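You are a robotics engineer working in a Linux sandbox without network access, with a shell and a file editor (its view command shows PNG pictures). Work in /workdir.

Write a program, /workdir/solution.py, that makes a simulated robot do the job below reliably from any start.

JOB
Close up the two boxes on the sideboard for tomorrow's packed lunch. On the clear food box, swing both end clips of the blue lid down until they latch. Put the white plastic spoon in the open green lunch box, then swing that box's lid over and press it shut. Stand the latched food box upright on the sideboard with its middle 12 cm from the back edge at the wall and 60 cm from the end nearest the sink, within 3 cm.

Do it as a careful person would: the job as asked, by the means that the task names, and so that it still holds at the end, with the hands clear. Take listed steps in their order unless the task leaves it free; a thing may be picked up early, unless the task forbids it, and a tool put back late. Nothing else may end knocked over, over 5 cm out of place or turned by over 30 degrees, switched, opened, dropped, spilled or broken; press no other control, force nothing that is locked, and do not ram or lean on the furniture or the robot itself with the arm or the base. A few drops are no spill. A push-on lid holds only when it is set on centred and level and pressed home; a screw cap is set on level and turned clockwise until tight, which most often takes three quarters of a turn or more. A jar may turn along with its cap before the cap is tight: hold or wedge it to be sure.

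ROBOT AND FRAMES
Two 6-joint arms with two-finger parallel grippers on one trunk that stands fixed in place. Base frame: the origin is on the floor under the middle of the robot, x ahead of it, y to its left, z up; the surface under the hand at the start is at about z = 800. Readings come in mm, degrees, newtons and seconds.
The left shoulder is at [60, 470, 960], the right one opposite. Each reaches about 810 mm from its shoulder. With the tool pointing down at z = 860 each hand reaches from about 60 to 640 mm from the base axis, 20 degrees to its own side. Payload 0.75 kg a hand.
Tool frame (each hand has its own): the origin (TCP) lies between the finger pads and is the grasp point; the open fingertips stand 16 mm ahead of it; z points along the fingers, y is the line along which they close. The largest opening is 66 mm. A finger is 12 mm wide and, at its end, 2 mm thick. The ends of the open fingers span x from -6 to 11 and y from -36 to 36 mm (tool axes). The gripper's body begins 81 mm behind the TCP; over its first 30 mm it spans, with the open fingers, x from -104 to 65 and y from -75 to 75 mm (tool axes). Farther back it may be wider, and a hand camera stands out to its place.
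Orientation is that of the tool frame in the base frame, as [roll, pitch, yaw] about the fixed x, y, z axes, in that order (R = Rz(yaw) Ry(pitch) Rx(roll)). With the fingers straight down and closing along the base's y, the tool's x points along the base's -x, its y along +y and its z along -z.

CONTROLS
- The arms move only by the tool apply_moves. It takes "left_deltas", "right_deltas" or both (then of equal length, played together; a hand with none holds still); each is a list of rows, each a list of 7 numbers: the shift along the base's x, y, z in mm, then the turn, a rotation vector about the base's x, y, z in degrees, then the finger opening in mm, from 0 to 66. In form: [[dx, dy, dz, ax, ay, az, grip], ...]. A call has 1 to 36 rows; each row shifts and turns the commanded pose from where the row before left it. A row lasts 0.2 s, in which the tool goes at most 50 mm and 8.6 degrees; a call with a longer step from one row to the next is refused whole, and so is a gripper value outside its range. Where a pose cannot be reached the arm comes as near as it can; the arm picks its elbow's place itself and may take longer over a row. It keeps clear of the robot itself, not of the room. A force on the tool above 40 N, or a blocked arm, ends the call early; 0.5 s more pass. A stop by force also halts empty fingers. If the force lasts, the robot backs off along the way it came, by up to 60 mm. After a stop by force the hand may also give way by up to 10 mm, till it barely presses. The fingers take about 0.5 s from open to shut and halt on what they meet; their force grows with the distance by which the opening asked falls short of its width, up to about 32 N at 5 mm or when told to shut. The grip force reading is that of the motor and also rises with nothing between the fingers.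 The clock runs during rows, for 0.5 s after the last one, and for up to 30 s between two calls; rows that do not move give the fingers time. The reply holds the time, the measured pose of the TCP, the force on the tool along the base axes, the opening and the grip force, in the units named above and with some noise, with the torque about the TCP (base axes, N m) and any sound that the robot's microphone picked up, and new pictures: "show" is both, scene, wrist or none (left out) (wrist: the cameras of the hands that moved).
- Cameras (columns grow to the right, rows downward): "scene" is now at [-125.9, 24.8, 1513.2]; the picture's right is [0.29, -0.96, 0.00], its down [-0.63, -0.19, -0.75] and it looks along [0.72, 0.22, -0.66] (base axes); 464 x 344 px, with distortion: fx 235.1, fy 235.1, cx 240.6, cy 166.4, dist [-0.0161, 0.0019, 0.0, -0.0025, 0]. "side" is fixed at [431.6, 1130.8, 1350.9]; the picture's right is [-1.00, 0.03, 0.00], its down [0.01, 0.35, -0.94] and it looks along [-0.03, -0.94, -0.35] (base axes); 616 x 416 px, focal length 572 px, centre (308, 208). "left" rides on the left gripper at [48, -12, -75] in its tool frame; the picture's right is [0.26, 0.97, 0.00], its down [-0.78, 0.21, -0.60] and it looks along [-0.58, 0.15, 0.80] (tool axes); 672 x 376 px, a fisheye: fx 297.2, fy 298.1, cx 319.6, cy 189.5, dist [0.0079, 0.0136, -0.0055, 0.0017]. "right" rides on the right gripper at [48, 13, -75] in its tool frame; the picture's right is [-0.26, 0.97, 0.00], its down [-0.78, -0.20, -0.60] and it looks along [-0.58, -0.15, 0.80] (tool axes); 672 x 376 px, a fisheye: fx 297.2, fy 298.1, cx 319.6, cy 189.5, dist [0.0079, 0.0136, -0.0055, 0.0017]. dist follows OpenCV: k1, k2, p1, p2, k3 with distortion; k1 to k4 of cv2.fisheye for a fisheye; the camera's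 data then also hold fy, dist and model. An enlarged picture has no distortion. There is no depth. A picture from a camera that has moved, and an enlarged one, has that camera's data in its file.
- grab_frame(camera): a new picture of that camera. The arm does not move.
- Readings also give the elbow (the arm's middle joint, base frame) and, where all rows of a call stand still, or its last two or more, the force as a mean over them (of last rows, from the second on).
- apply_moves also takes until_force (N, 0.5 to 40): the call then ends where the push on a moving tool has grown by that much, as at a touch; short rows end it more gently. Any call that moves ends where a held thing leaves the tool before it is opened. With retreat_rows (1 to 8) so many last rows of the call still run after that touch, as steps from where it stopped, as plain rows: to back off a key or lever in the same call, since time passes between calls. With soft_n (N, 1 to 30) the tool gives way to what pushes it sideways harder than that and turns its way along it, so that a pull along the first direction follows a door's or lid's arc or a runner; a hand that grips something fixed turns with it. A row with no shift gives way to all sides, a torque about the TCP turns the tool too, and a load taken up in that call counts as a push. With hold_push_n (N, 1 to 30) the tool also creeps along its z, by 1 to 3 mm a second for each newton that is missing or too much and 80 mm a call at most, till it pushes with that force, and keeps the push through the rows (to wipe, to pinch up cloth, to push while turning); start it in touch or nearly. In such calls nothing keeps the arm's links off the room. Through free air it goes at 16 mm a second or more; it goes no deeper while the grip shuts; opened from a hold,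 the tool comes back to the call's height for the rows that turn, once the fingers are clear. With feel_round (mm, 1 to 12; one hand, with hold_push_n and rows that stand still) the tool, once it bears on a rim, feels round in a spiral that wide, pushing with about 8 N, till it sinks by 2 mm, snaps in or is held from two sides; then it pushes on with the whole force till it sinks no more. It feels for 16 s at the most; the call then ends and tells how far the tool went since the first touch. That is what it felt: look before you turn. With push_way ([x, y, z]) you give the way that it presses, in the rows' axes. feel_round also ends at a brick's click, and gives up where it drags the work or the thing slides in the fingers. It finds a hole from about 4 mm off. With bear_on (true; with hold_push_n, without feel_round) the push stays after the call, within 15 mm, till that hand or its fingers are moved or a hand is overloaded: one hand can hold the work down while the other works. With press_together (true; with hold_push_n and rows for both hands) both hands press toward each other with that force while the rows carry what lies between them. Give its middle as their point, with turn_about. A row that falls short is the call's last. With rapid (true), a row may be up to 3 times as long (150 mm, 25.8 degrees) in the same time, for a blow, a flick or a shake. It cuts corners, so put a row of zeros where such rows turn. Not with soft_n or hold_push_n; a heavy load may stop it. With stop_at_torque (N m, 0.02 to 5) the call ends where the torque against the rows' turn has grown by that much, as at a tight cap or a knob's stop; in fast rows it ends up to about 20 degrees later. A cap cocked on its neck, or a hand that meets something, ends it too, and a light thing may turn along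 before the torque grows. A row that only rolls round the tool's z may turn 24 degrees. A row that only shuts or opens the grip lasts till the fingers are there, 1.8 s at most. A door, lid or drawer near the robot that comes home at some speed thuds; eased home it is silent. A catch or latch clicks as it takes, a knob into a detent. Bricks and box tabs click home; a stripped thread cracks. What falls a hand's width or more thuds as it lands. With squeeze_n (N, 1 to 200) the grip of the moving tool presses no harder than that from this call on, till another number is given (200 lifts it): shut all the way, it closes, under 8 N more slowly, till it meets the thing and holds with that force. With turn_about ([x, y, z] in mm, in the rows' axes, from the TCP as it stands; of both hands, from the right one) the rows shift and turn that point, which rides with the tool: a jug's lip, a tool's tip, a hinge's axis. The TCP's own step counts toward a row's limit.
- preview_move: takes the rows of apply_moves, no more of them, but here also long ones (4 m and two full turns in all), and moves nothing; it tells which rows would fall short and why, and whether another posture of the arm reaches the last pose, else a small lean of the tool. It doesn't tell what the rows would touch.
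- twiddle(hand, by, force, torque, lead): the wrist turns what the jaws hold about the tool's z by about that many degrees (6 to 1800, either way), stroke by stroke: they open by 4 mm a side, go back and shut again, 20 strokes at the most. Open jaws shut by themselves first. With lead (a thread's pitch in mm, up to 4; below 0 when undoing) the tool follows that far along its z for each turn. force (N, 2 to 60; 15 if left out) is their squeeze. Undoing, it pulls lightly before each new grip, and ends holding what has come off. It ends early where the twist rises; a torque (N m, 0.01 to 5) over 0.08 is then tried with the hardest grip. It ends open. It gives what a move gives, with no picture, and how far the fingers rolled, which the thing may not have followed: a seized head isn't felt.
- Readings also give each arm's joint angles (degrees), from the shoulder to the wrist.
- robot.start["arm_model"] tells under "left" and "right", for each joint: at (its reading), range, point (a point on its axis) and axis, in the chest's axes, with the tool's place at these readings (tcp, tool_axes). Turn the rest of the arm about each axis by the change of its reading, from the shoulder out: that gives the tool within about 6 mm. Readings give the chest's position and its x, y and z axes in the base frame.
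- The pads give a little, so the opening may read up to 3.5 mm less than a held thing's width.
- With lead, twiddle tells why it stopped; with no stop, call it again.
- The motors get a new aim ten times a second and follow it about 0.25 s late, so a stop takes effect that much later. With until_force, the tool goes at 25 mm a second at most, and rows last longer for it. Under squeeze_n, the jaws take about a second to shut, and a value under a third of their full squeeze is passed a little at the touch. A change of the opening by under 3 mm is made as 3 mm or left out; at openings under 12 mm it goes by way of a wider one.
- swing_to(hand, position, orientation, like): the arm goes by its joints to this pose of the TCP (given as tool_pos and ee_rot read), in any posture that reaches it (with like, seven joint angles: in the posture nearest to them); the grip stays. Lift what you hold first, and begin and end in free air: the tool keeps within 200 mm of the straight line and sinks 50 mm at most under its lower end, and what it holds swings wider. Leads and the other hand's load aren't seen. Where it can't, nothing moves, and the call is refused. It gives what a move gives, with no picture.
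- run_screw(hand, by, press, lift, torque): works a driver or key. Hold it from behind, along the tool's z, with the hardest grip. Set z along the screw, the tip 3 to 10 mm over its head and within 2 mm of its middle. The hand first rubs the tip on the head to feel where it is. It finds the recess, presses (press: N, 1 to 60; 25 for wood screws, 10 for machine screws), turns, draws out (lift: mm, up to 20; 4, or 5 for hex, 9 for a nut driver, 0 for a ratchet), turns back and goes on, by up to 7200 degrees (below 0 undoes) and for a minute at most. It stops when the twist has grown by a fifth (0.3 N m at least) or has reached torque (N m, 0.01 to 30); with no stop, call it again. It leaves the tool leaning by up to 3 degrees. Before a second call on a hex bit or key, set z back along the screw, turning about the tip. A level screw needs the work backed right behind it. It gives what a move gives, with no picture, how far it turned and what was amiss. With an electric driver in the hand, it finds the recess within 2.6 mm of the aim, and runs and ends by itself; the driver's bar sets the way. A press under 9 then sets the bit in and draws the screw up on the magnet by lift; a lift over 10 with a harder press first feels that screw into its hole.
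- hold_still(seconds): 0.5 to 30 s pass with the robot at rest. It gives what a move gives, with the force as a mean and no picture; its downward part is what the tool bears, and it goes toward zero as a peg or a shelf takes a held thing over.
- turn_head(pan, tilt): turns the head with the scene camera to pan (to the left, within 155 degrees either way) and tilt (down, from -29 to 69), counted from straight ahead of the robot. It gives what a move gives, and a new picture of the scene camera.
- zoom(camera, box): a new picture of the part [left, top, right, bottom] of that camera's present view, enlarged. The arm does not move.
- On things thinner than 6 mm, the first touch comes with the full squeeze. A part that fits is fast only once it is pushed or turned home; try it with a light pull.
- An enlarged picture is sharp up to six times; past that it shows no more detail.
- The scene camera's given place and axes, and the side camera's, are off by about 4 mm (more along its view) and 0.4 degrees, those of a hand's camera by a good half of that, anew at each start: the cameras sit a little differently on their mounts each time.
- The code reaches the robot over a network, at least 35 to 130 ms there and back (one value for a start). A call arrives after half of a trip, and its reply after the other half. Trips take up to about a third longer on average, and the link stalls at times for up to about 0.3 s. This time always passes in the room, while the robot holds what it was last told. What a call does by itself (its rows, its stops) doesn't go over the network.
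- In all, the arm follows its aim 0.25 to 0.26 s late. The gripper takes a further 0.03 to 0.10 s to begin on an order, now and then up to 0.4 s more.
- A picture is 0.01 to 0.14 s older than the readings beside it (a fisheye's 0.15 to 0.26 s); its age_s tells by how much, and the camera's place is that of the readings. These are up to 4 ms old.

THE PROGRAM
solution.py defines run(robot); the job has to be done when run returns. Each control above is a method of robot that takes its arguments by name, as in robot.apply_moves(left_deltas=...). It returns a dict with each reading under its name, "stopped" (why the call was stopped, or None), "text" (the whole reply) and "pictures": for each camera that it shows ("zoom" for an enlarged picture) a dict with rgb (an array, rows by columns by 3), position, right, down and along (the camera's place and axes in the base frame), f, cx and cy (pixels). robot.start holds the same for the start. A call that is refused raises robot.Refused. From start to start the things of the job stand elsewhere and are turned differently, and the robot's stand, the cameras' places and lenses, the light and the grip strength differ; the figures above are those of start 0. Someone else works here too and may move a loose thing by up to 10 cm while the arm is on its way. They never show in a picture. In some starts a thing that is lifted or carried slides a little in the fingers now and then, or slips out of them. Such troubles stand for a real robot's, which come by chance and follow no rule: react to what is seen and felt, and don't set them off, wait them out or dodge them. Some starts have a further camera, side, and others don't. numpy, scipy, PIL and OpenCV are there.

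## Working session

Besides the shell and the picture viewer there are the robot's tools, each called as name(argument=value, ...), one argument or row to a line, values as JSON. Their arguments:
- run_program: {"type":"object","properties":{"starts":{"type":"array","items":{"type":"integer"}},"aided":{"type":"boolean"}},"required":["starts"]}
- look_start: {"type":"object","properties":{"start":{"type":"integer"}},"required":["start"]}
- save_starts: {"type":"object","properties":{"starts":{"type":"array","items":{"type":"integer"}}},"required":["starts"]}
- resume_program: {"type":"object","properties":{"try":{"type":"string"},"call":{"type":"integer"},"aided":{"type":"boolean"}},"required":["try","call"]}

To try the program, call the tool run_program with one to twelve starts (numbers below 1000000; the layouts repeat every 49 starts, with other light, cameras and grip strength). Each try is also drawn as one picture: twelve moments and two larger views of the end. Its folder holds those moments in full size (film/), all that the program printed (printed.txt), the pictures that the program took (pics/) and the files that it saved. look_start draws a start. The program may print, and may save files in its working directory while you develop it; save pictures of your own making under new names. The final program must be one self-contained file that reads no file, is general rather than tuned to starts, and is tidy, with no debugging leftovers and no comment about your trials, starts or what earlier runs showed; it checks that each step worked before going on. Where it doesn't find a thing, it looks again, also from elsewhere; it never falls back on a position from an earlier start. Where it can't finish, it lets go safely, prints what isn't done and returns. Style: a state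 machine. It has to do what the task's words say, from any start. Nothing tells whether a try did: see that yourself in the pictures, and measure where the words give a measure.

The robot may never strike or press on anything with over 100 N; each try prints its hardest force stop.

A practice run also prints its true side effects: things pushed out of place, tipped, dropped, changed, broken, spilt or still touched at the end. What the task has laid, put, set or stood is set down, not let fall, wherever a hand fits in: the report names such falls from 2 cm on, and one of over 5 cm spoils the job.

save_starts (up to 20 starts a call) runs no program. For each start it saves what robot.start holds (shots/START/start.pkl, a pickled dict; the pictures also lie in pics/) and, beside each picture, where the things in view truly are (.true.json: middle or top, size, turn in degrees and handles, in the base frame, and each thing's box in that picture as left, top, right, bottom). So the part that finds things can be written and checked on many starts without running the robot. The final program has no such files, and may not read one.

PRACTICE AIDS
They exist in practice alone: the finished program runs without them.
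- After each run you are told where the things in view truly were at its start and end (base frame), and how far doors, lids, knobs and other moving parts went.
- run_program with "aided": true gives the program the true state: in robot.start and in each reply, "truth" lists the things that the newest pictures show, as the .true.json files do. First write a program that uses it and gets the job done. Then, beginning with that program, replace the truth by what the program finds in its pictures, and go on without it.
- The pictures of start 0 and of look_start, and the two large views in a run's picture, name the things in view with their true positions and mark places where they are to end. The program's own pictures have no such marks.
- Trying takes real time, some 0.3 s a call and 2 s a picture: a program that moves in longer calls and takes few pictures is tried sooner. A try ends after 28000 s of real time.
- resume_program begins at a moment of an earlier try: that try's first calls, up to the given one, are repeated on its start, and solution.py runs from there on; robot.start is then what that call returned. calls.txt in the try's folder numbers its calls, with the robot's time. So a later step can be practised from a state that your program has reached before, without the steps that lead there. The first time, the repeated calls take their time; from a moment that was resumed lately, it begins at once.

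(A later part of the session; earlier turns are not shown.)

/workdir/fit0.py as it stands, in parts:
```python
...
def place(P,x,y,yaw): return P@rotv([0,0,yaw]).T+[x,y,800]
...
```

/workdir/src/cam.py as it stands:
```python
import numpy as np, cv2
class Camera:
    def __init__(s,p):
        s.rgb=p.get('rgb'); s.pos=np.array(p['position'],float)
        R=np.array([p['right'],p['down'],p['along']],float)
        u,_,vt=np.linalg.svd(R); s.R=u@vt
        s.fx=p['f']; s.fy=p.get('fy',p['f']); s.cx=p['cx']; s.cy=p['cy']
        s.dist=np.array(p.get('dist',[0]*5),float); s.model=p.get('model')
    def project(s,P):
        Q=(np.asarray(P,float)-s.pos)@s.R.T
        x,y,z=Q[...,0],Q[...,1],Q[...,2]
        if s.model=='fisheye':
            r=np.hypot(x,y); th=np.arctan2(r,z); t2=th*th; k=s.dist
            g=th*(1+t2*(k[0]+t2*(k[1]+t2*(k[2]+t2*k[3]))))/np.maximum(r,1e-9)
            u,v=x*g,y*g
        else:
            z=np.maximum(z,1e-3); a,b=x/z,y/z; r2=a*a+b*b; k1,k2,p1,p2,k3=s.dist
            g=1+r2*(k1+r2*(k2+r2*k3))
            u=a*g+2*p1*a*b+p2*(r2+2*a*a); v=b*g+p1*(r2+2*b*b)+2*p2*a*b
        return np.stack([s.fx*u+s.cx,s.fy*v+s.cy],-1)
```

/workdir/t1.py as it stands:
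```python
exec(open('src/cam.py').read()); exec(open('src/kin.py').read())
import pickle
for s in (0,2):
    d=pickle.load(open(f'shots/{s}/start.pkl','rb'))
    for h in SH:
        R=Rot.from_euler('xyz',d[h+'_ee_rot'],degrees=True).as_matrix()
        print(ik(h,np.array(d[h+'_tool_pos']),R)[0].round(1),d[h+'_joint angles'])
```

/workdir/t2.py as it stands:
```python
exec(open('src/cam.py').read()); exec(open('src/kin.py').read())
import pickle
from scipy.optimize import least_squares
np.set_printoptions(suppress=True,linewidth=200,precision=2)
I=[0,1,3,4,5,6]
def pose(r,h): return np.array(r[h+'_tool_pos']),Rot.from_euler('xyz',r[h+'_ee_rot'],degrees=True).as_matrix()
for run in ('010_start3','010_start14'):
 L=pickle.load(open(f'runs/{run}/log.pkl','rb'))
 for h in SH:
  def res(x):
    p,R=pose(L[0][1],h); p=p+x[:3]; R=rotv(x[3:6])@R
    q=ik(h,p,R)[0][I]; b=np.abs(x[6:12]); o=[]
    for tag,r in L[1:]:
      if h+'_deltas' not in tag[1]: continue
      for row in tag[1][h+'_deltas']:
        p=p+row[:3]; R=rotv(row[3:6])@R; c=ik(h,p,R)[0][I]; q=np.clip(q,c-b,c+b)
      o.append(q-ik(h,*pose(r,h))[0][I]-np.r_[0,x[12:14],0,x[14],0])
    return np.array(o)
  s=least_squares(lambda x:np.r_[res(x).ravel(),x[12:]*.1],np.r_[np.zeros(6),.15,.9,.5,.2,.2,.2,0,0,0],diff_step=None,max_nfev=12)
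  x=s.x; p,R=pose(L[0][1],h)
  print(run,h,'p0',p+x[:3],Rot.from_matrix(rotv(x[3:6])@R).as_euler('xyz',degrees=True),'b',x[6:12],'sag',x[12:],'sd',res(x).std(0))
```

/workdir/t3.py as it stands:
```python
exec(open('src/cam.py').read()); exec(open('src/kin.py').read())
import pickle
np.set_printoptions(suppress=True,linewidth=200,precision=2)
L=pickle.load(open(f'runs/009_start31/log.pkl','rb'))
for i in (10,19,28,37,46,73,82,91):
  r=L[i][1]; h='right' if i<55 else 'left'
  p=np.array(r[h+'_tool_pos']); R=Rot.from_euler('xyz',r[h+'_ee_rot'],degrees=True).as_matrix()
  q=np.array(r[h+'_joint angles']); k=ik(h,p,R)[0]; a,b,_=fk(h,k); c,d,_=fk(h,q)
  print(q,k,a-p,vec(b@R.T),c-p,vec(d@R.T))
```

View /workdir/pics/m.png

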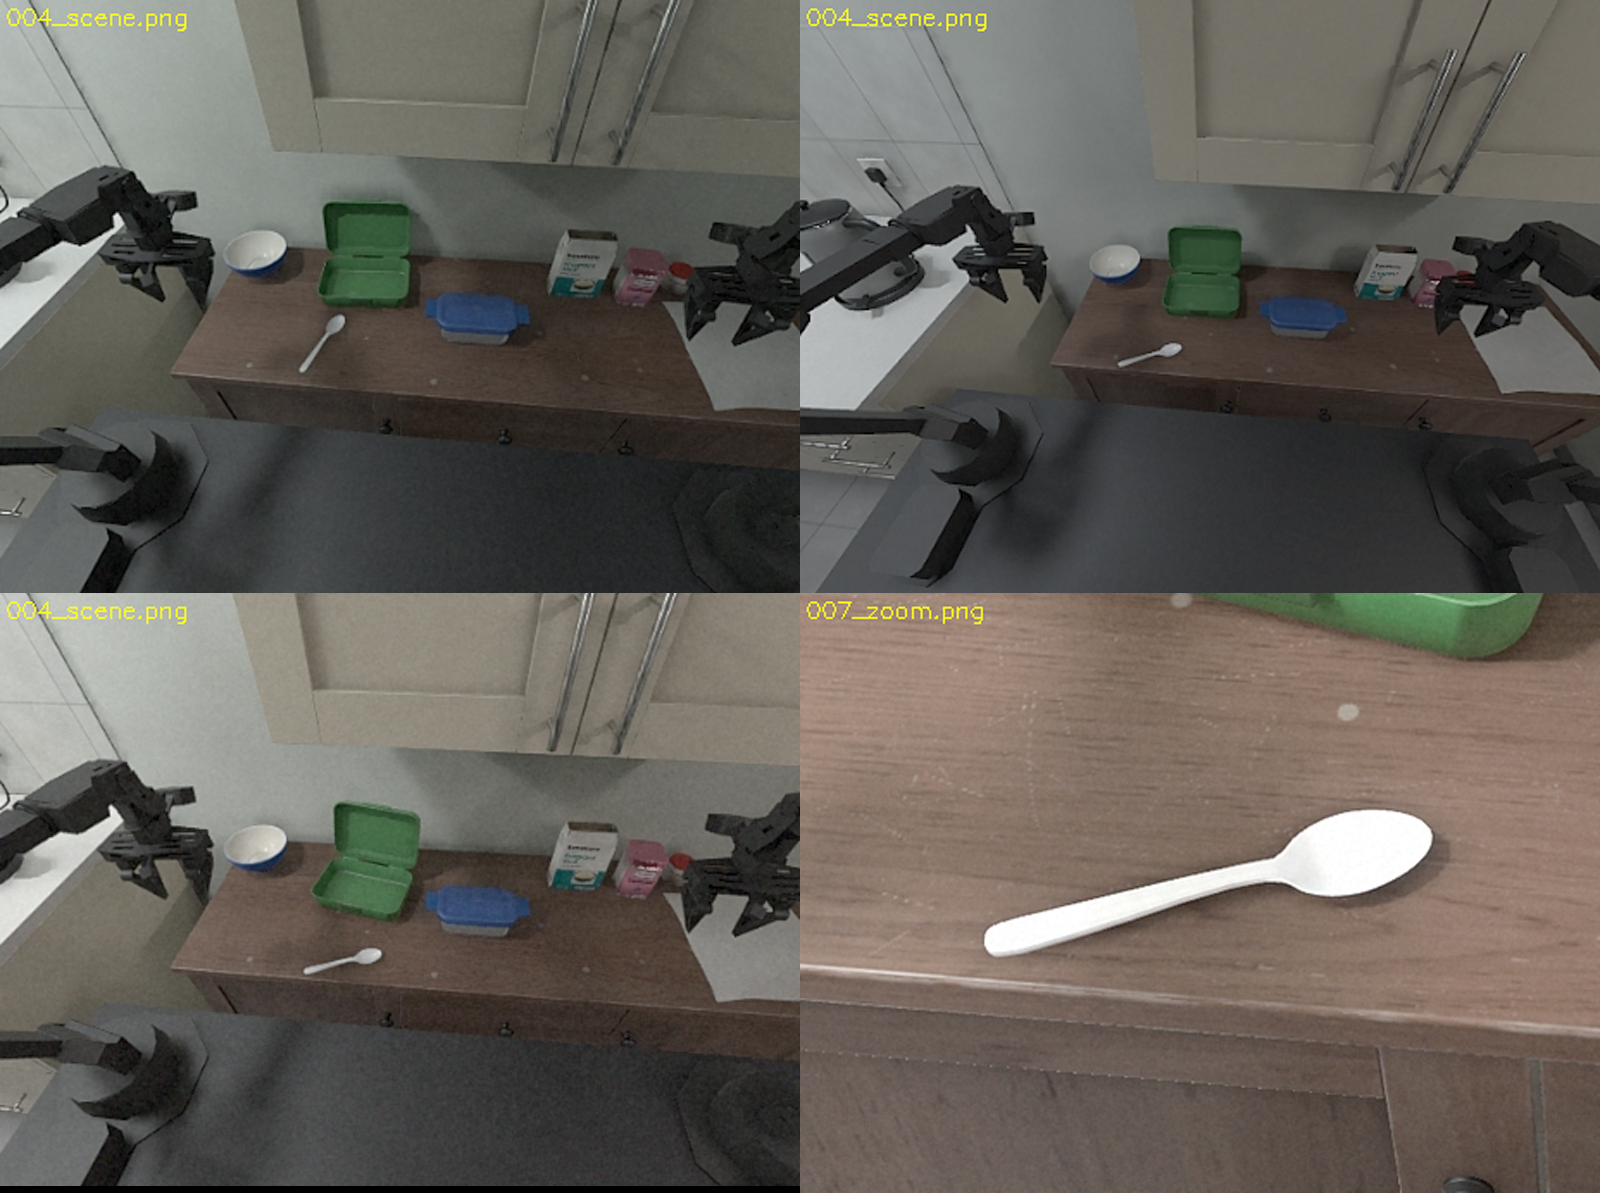

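```bash
cd /workdir; mkdir -p old; mv src/* old/; cp -r old src_old 2>/dev/null; rm -rf src_old; sed -i "s#src/#old/#g" fit0.py t1.py t2.py t3.py
cat > src/a_kin.py <<'EOF'
"""Latch the food box, pack the spoon, shut the lunch box and stand the food box in its place.

Lengths are in mm and angles in degrees, in the robot's base frame unless said otherwise.
"""
from dataclasses import dataclass
from itertools import product

import cv2
import numpy as np
from scipy.ndimage import binary_fill_holes, distance_transform_edt, map_coordinates
from scipy.optimize import least_squares
from scipy.spatial.transform import Rotation

TOP = 800.0                                 # height of the sideboard
FROM_WALL, FROM_SINK_END = 120.0, 600.0     # where the food box is to stand
UP = np.array([0.0, 0.0, 1.0])


class Retry(Exception):
    """A step has not worked; the things are to be looked at again."""


# ---------------------------------------------------------------- geometry and kinematics

def unit(v):
    return v / np.linalg.norm(v, axis=-1, keepdims=True)


def wrap(angle):
    return (angle + 180) % 360 - 180


def turn(axis, angle):
    """Rotation matrices about x (0), y (1) or z (2)."""
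    a = np.radians(np.asarray(angle, float))
    i, j = (axis + 1) % 3, (axis + 2) % 3
    R = np.zeros(a.shape + (3, 3))
    R[..., axis, axis] = 1
    R[..., i, i] = R[..., j, j] = np.cos(a)
    R[..., j, i] = np.sin(a)
    R[..., i, j] = -np.sin(a)
    return R


def from_vector(v):
    return Rotation.from_rotvec(np.radians(v)).as_matrix()


def to_vector(R):
    return np.degrees(Rotation.from_matrix(R).as_rotvec())


def transposed(R):
    return np.swapaxes(R, -1, -2)


def turned(R, v):
    return (R @ np.asarray(v, float)[..., None])[..., 0]


def xyz(x, y, z):
    return np.stack(np.broadcast_arrays(x, y, z), -1).astype(float)


def grid(*values):
    """All combinations of the values, one array for each kind."""
    return np.array(list(product(*values)), float).T


def pointing(azimuth, tilt, roll=0.0):
    """The tool pointing down, its tip swung out by tilt toward azimuth; at roll 0 the camera hangs below."""
    return turn(2, azimuth) @ turn(1, 180 - np.asarray(tilt)) @ turn(2, roll)


SHOULDER = {"left": np.array([60.0, 470.0, 960.0]), "right": np.array([60.0, -470.0, 960.0])}
UPPER_ARM, FOREARM, HAND = 305.85, 300.0, 199.7
# Joints: base, upper arm from the vertical, elbow, forearm roll, wrist bend, tool roll.
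# The limits keep off the stretched elbow and the straight wrist.
JOINT_LOW = np.array([-120.0, -60, 17, -115, 17, -170])
JOINT_HIGH = np.array([120.0, 80, 150, 115, 120, 170])
JOINT_PLAY = np.array([0.17, 0.85, 0.46, 0.2, 0.2, 0.2])     # how far friction lets each joint trail


def forward(hand, q):
    """Elbow, wrist, TCP and tool axes for joint angles."""
    upper = turn(2, q[..., 0]) @ turn(1, q[..., 1])
    fore = upper @ turn(1, q[..., 2])
    R = fore @ turn(2, q[..., 3]) @ turn(1, q[..., 4]) @ turn(2, q[..., 5])
    elbow = SHOULDER[hand] + UPPER_ARM * upper[..., 2]
    wrist = elbow + FOREARM * fore[..., 2]
    return elbow, wrist, wrist + HAND * R[..., 2], R


def inverse(hand, p, R):
    """Joint angles for tool poses; a pose out of reach gives a straight elbow."""
    w = p - HAND * R[..., 2] - SHOULDER[hand]
    out, span = np.hypot(w[..., 0], w[..., 1]), np.linalg.norm(w, axis=-1)
    elbow = np.arccos(np.clip((span ** 2 - UPPER_ARM ** 2 - FOREARM ** 2) / (2 * UPPER_ARM * FOREARM), -1, 1))
    lean = np.arctan2(out, w[..., 2]) - np.arctan2(FOREARM * np.sin(elbow), UPPER_ARM + FOREARM * np.cos(elbow))
    base = np.arctan2(w[..., 1], w[..., 0])
    M = transposed(turn(2, np.degrees(base)) @ turn(1, np.degrees(lean + elbow))) @ R
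    wrist = (np.arctan2(M[..., 1, 2], M[..., 0, 2]), np.arccos(np.clip(M[..., 2, 2], -1, 1)),
             np.arctan2(M[..., 2, 1], -M[..., 2, 0]))
    return np.degrees(np.stack([base, lean, elbow, *wrist], -1))


def joint_slack(q):
    """Degrees left to the nearest joint limit."""
    return np.minimum(q - JOINT_LOW, JOINT_HIGH - q).min(-1)

EOF
cat > src/e_arm.py <<'EOF'

# ---------------------------------------------------------------- moving the arms

class Arm:
    """One arm: its readings, and the rows that take it along a path in spite of its joints' friction."""

    def __init__(self, name, reply):
        self.name = name
        self.grip = 66.0
        self.lag = np.zeros(6)
        self.read(reply)
        self.aim = self.q

    def read(self, reply):
        self.p = np.array(reply[f"{self.name}_tool_pos"], float)
        self.R = Rotation.from_euler("xyz", reply[f"{self.name}_ee_rot"], degrees=True).as_matrix()
        self.q = inverse(self.name, self.p, self.R)
        self.gap = reply[f"{self.name}_finger_gap"]
        self.force = np.array(reply[f"{self.name}_force"], float)

    def line(self, poses, step):
        """Joint angles, one set a row, along straight lines from the present aim through the poses."""
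        p0, R0 = forward(self.name, self.aim)[2:]
        path = []
        for p, R in poses:
            swing = to_vector(R @ R0.T)
            n = int(np.ceil(max(np.linalg.norm(p - p0) / step, np.linalg.norm(swing) / 5, 0.1)))
            t = np.arange(1, n + 1)[:, None] / n
            path.extend(inverse(self.name, p0 + t * (p - p0), from_vector(t * swing) @ R0))
            p0, R0 = p, R
        return path

    def sweep(self, postures):
        """Joint angles, one set a row, from the present aim through the postures."""
        q0, path = self.aim, []
        for q in postures:
            p, R = forward(self.name, np.linspace(q0, q, 13))[2:]
            shift = np.linalg.norm(np.diff(p, axis=0), axis=1).max()
            swing = np.linalg.norm(to_vector(R[1:] @ transposed(R[:-1])), axis=1).max()
            n = int(np.ceil(12 * max(shift / 32, swing / 6.5, np.abs(q - q0).max() / 90, 0.01)))
            path.extend(np.linspace(q0, q, n + 1)[1:])
            q0 = q
        return path

    def rows(self, path):
        """The rows for a path; each joint's command runs ahead of it by its play."""
        p0, R0 = forward(self.name, self.aim + self.lag)[2:]
        rows, anchor = [], self.aim.copy()
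        for q in path:
            moving = np.abs(q - anchor) > 0.08
            self.lag = np.where(moving, JOINT_PLAY * np.sign(q - anchor), self.lag)
            anchor = np.where(moving, q, anchor)
            p, R = forward(self.name, q + self.lag)[2:]
            shift, swing = p - p0, to_vector(R @ R0.T)
            n = int(max(np.linalg.norm(shift) / 49, np.linalg.norm(swing) / 8.5)) + 1
            rows += [[*(shift / n).tolist(), *(swing / n).tolist(), self.grip]] * n
            p0, R0, self.aim = p, R, q
        return rows

    def still(self):
        return [0.0] * 6 + [self.grip]


class Body:
    """The robot's controls, with the newest readings and what the microphone has picked up."""

    def __init__(self, robot):
        self.robot = robot
        self.arms = {name: Arm(name, robot.start) for name in SHOULDER}
        self.clicks = 0

    def call(self, control, **arguments):
        reply = getattr(self.robot, control)(**arguments)
        if "left_tool_pos" in reply:
            for arm in self.arms.values():
                arm.read(reply)
        self.clicks += sum(line.count("click") for line in reply["text"].splitlines() if "heard" in line)
        return reply

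    def follow(self, paths, loaded=False, rest=2, **options):
        """Play joint paths on one arm or both; tells whether they ran to their end.

        An arm that is loaded stands off its aim, so its readings do not replace the aim.
        """
        rows = {arm: arm.rows(path) for arm, path in paths.items()}
        count = max(map(len, rows.values())) + rest
        rows = {arm: some + [arm.still()] * (count - len(some)) for arm, some in rows.items()}
        for first in range(0, count, 36):
            deltas = {f"{arm.name}_deltas": some[first:first + 36] for arm, some in rows.items()}
            reply = self.call("apply_moves", **deltas, **options)
            reset = "is now the measured one" in reply["text"]
            if reply["stopped"] or reset:
                break
        for arm in paths:
            if reset:
                arm.lag = JOINT_PLAY * [0, 1, 1, 0, 0, 0]
            if reset or reply["stopped"] or not loaded:
                arm.aim = arm.q
        return not reply["stopped"]

    def move(self, arm, *poses, step=20.0, **options):
        return self.follow({arm: arm.line(poses, step)}, **options)

    def settle(self, targets, tolerance=1.5):
        """Correct arms in free air until they read the poses asked for."""
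        for _ in range(3):
            off = {arm: arm.line([pose], 20) for arm, pose in targets.items()
                   if np.linalg.norm(arm.p - pose[0]) > tolerance}
            if not off or not self.follow(off):
                return

    def grip(self, arm, opening, **options):
        arm.grip = float(opening)
        self.call("apply_moves", **{f"{arm.name}_deltas": [arm.still()] * 3}, **options)

    def picture(self, camera):
        return Camera(self.call("grab_frame", camera=camera)["pictures"][camera])

    def enlarged(self, camera, view, points):
        """An enlarged picture round some points, given the camera's whole view."""
        height, width = view.rgb.shape[:2]
        pixels = view.project(points)
        middle = (pixels.min(0) + pixels.max(0)) / 2
        size = np.array([width, height]) * np.clip(1.2 * (np.ptp(pixels, axis=0) / [width, height]).max(), 1 / 6, 1)
        corner = np.clip(middle - size / 2, 0, [width, height] - size)
        box = [int(v) for v in (*corner, *(corner + size))]
        return Camera(self.call("zoom", camera=camera, box=box)["pictures"]["zoom"])

EOF
cat > src/c_cam.py <<'EOF'

# ---------------------------------------------------------------- pictures

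class Camera:
    """A picture with its camera model."""

    def __init__(self, picture):
        self.rgb = np.asarray(picture["rgb"])
        self.position = np.array(picture["position"], float)
        u, _, v = np.linalg.svd(np.array([picture["right"], picture["down"], picture["along"]], float))
        self.axes = u @ v
        self.focal = np.array([picture["f"], picture.get("fy", picture["f"])], float)
        self.centre = np.array([picture["cx"], picture["cy"]], float)
        self.dist = np.array(picture.get("dist", [0.0] * 5), float)
        self.fisheye = picture.get("model") == "fisheye"

    def project(self, points):
        x, y, z = np.moveaxis((points - self.position) @ self.axes.T, -1, 0)
        if self.fisheye:
            r = np.maximum(np.hypot(x, y), 1e-9)
            angle = np.arctan2(r, z)
            gain = angle * np.polyval([*self.dist[3::-1], 1], np.minimum(angle, 1.4) ** 2) / r
            u, v = x * gain, y * gain
        else:
            k1, k2, p1, p2, k3 = self.dist
            a, b = np.clip(x / np.maximum(z, 1), -3, 3), np.clip(y / np.maximum(z, 1), -3, 3)
            r2 = np.minimum(a * a + b * b, 2.5)
            gain = 1 + r2 * (k1 + r2 * (k2 + r2 * k3))
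            u = a * gain + 2 * p1 * a * b + p2 * (r2 + 2 * a * a)
            v = b * gain + 2 * p2 * a * b + p1 * (r2 + 2 * b * b)
        return np.stack([u, v], -1) * self.focal + self.centre

    def on_plane(self, pixels, height):
        """Where the rays through some pixels meet a level plane."""
        flat = ((np.asarray(pixels, float) - self.centre) / self.focal).reshape(-1, 1, 2)
        undistort = cv2.fisheye.undistortPoints if self.fisheye else cv2.undistortPoints
        rays = xyz(*undistort(flat, np.eye(3), self.dist).reshape(-1, 2).T, 1) @ self.axes
        return self.position + rays * ((height - self.position[2]) / np.minimum(rays[:, 2:], -1e-3))

    def sample(self, image, points):
        pixels = self.project(points)
        return map_coordinates(image, [pixels[..., 1] - 0.5, pixels[..., 0] - 0.5], order=1)

EOF
cat > src/rec.py <<'EOF'

import pickle, sys, traceback
class Recorder:
    def __init__(s, robot):
        s.robot=robot; s.start=robot.start; s.Refused=robot.Refused; s.log=[(('start',{}),dict(robot.start))]; s.T={}; s.n=0; s.take(robot.start); s.verbose=True
    def take(s,r):
        for t in r.get('truth',[]) or []:
            if t['name']=='lid' and t['size'][0]<100: continue
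            s.T[t['name']]=t
    def state(s):
        T=s.T; o=''
        for n,k in(('food box','F'),('lunch box','L'),('plastic spoon','S')):
            if n in T: o+=' %s%s y%d t%s'%(k,[int(x) for x in T[n]['centre']],T[n]['yaw'],T[n]['tilt'])
        for n,k in(('left food box clip','c'),('right food box clip','c'),('lunch box lid','LL')):
            if n in T: o+=' %s%s'%(k,T[n]['now'])
        return o.replace(', ',',')
    def __getattr__(s,name):
        f=getattr(s.robot,name)
        def g(**kw):
            s.n+=1; r=f(**kw); s.take(r); s.log.append(((name,kw),dict(r)))
            if name in('apply_moves','hold_still'):
                o='#%d t%.0f'%(s.n,r['t'])
                for h in('left','right'):
                    if h+'_deltas' in kw: o+=' %s%d %s F%s g%.0f'%(h[0],len(kw[h+'_deltas']),[round(x) for x in r[h+'_tool_pos']],[round(x) for x in r[h+'_force']],r[h+'_finger_gap'])
                print(o.replace(', ',','),*[f'{k}={v}' for k,v in kw.items() if 'deltas' not in k],'|'+s.state())
                for line in r['text'].split('\n'):
                    if line.strip() and not line.startswith(('left_','right_','t:','chest','head','left joints','right joints','stops so far')): print('   !',line[:200])
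            else: print('#%d'%s.n,name,kw)
            return r
        return g
def recorded(main):
    def run(robot):
        out=sys.stdout; sys.stdout=open('out.txt','w',buffering=1); R=Recorder(robot)
        np.set_printoptions(suppress=True,precision=1,linewidth=200)
        try: main(R)
        except Exception: traceback.print_exc(file=sys.stdout); print(traceback.format_exc()[-600:],file=out)
        finally:
            pickle.dump(R.log,open('log.pkl','wb')); sys.stdout=out
    return run
EOF
cat > exp2.py <<'EOF'
PARK={'left':np.array([5.,-5,95,0,90,0]),'right':np.array([-5.,-5,95,0,90,0])}
@recorded
def run(robot):
    B=Body(robot)
    tg={a:(np.array([265.,SHOULDER[n][1]*1.02,1040]),pointing(0,0)) for n,a in B.arms.items()}
    B.follow({a:a.sweep([inverse(a.name,*tg[a])]) for a in tg})
    V=Camera(B.call('turn_head',pan=7,tilt=45)['pictures']['scene'])
    F=np.array(robot.T['food box']['centre']); Xb,Yl=F[0]+250,F[1]+620
    B.enlarged('scene',V,xyz(*grid([Xb-420,Xb],[Yl-350,Yl+20]),800))
    for n,r,h in(('food box',(60,115),70),('lunch box',(130,130),180),('plastic spoon',(85,85),10)):
        c=robot.T[n]['centre']; B.enlarged('scene',V,xyz(*grid([c[0]-r[0],c[0]+r[0]],[c[1]-r[1],c[1]+r[1]],[800,800+h])))
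EOF
cat src/a_kin.py src/c_cam.py src/e_arm.py src/rec.py exp2.py > solution.py
python3 - <<'EOF'
import pickle,numpy as np
exec(open('/workdir/src/a_kin.py').read())
for s in (0,2,4,25):
    d=pickle.load(open(f'/workdir/shots/{s}/start.pkl','rb'))
    for h in SHOULDER:
        R=Rotation.from_euler('xyz',d[h+'_ee_rot'],degrees=True).as_matrix(); p=np.array(d[h+'_tool_pos']); q=inverse(h,p,R)
        print(q.round(1),d[h+'_joint angles'],np.abs(forward(h,q)[2]-p).max().round(3), inverse(h,np.array([265.,SHOULDER[h][1]*1.02,1040]),pointing(0,0)).round())
print(pointing(0,0).round(),pointing(0,45).round(2))
EOF
```

```text
[-50.2  18.9  64.    0.1  97.9 -50.1] [50.1, 7.7, 0.0, 75.2, 0.0, 98.0, 50.1] 0.0 [  3. -18. 110.  -0.  88.   3.]
[ 6.020e+01  2.660e+01  5.340e+01 -1.000e-01  1.008e+02  6.030e+01] [60.3, 15.4, 0.0, 64.6, -0.1, 100.8, 60.3] 0.0 [ -3. -18. 110.   0.  88.  -3.]
[-61.6  36.   38.1  -0.  105.9 -61.4] [61.6, 24.8, 0.0, 49.1, 0.1, 106.0, 61.3] 0.0 [  3. -18. 110.  -0.  88.   3.]
[-49.6  12.   73.4  -0.2  95.3 -49.5] [-49.7, 0.8, 0.0, 84.6, -0.2, 95.3, -49.6] 0.0 [ -3. -18. 110.   0.  88.  -3.]
[-59.9  24.2  56.6   0.  100.  -59.9] [59.9, 13.0, 0.0, 67.9, 0.0, 99.9, 59.9] 0.0 [  3. -18. 110.  -0.  88.   3.]
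[ 59.6  20.6  55.5   0.  104.6  59.5] [59.6, 9.4, 0.0, 66.8, 0.0, 104.6, 59.5] 0.0 [ -3. -18. 110.   0.  88.  -3.]
[-6.030e+01  2.870e+01  5.020e+01 -1.000e-01  1.019e+02 -6.030e+01] [60.4, 17.5, 0.0, 61.3, 0.1, 101.9, 60.3] 0.0 [  3. -18. 110.  -0.  88.   3.]
[-47.6  -3.6  81.5  -0.2 103.1 -47.7] [-47.7, -14.8, 0.0, 92.7, -0.2, 103.2, -47.8] 0.0 [ -3. -18. 110.   0.  88.  -3.]
[[-1.  0.  0.]
 [ 0.  1.  0.]
 [-0.  0. -1.]] [[-0.71  0.    0.71]
 [ 0.    1.    0.  ]
 [-0.71  0.   -0.71]]
```

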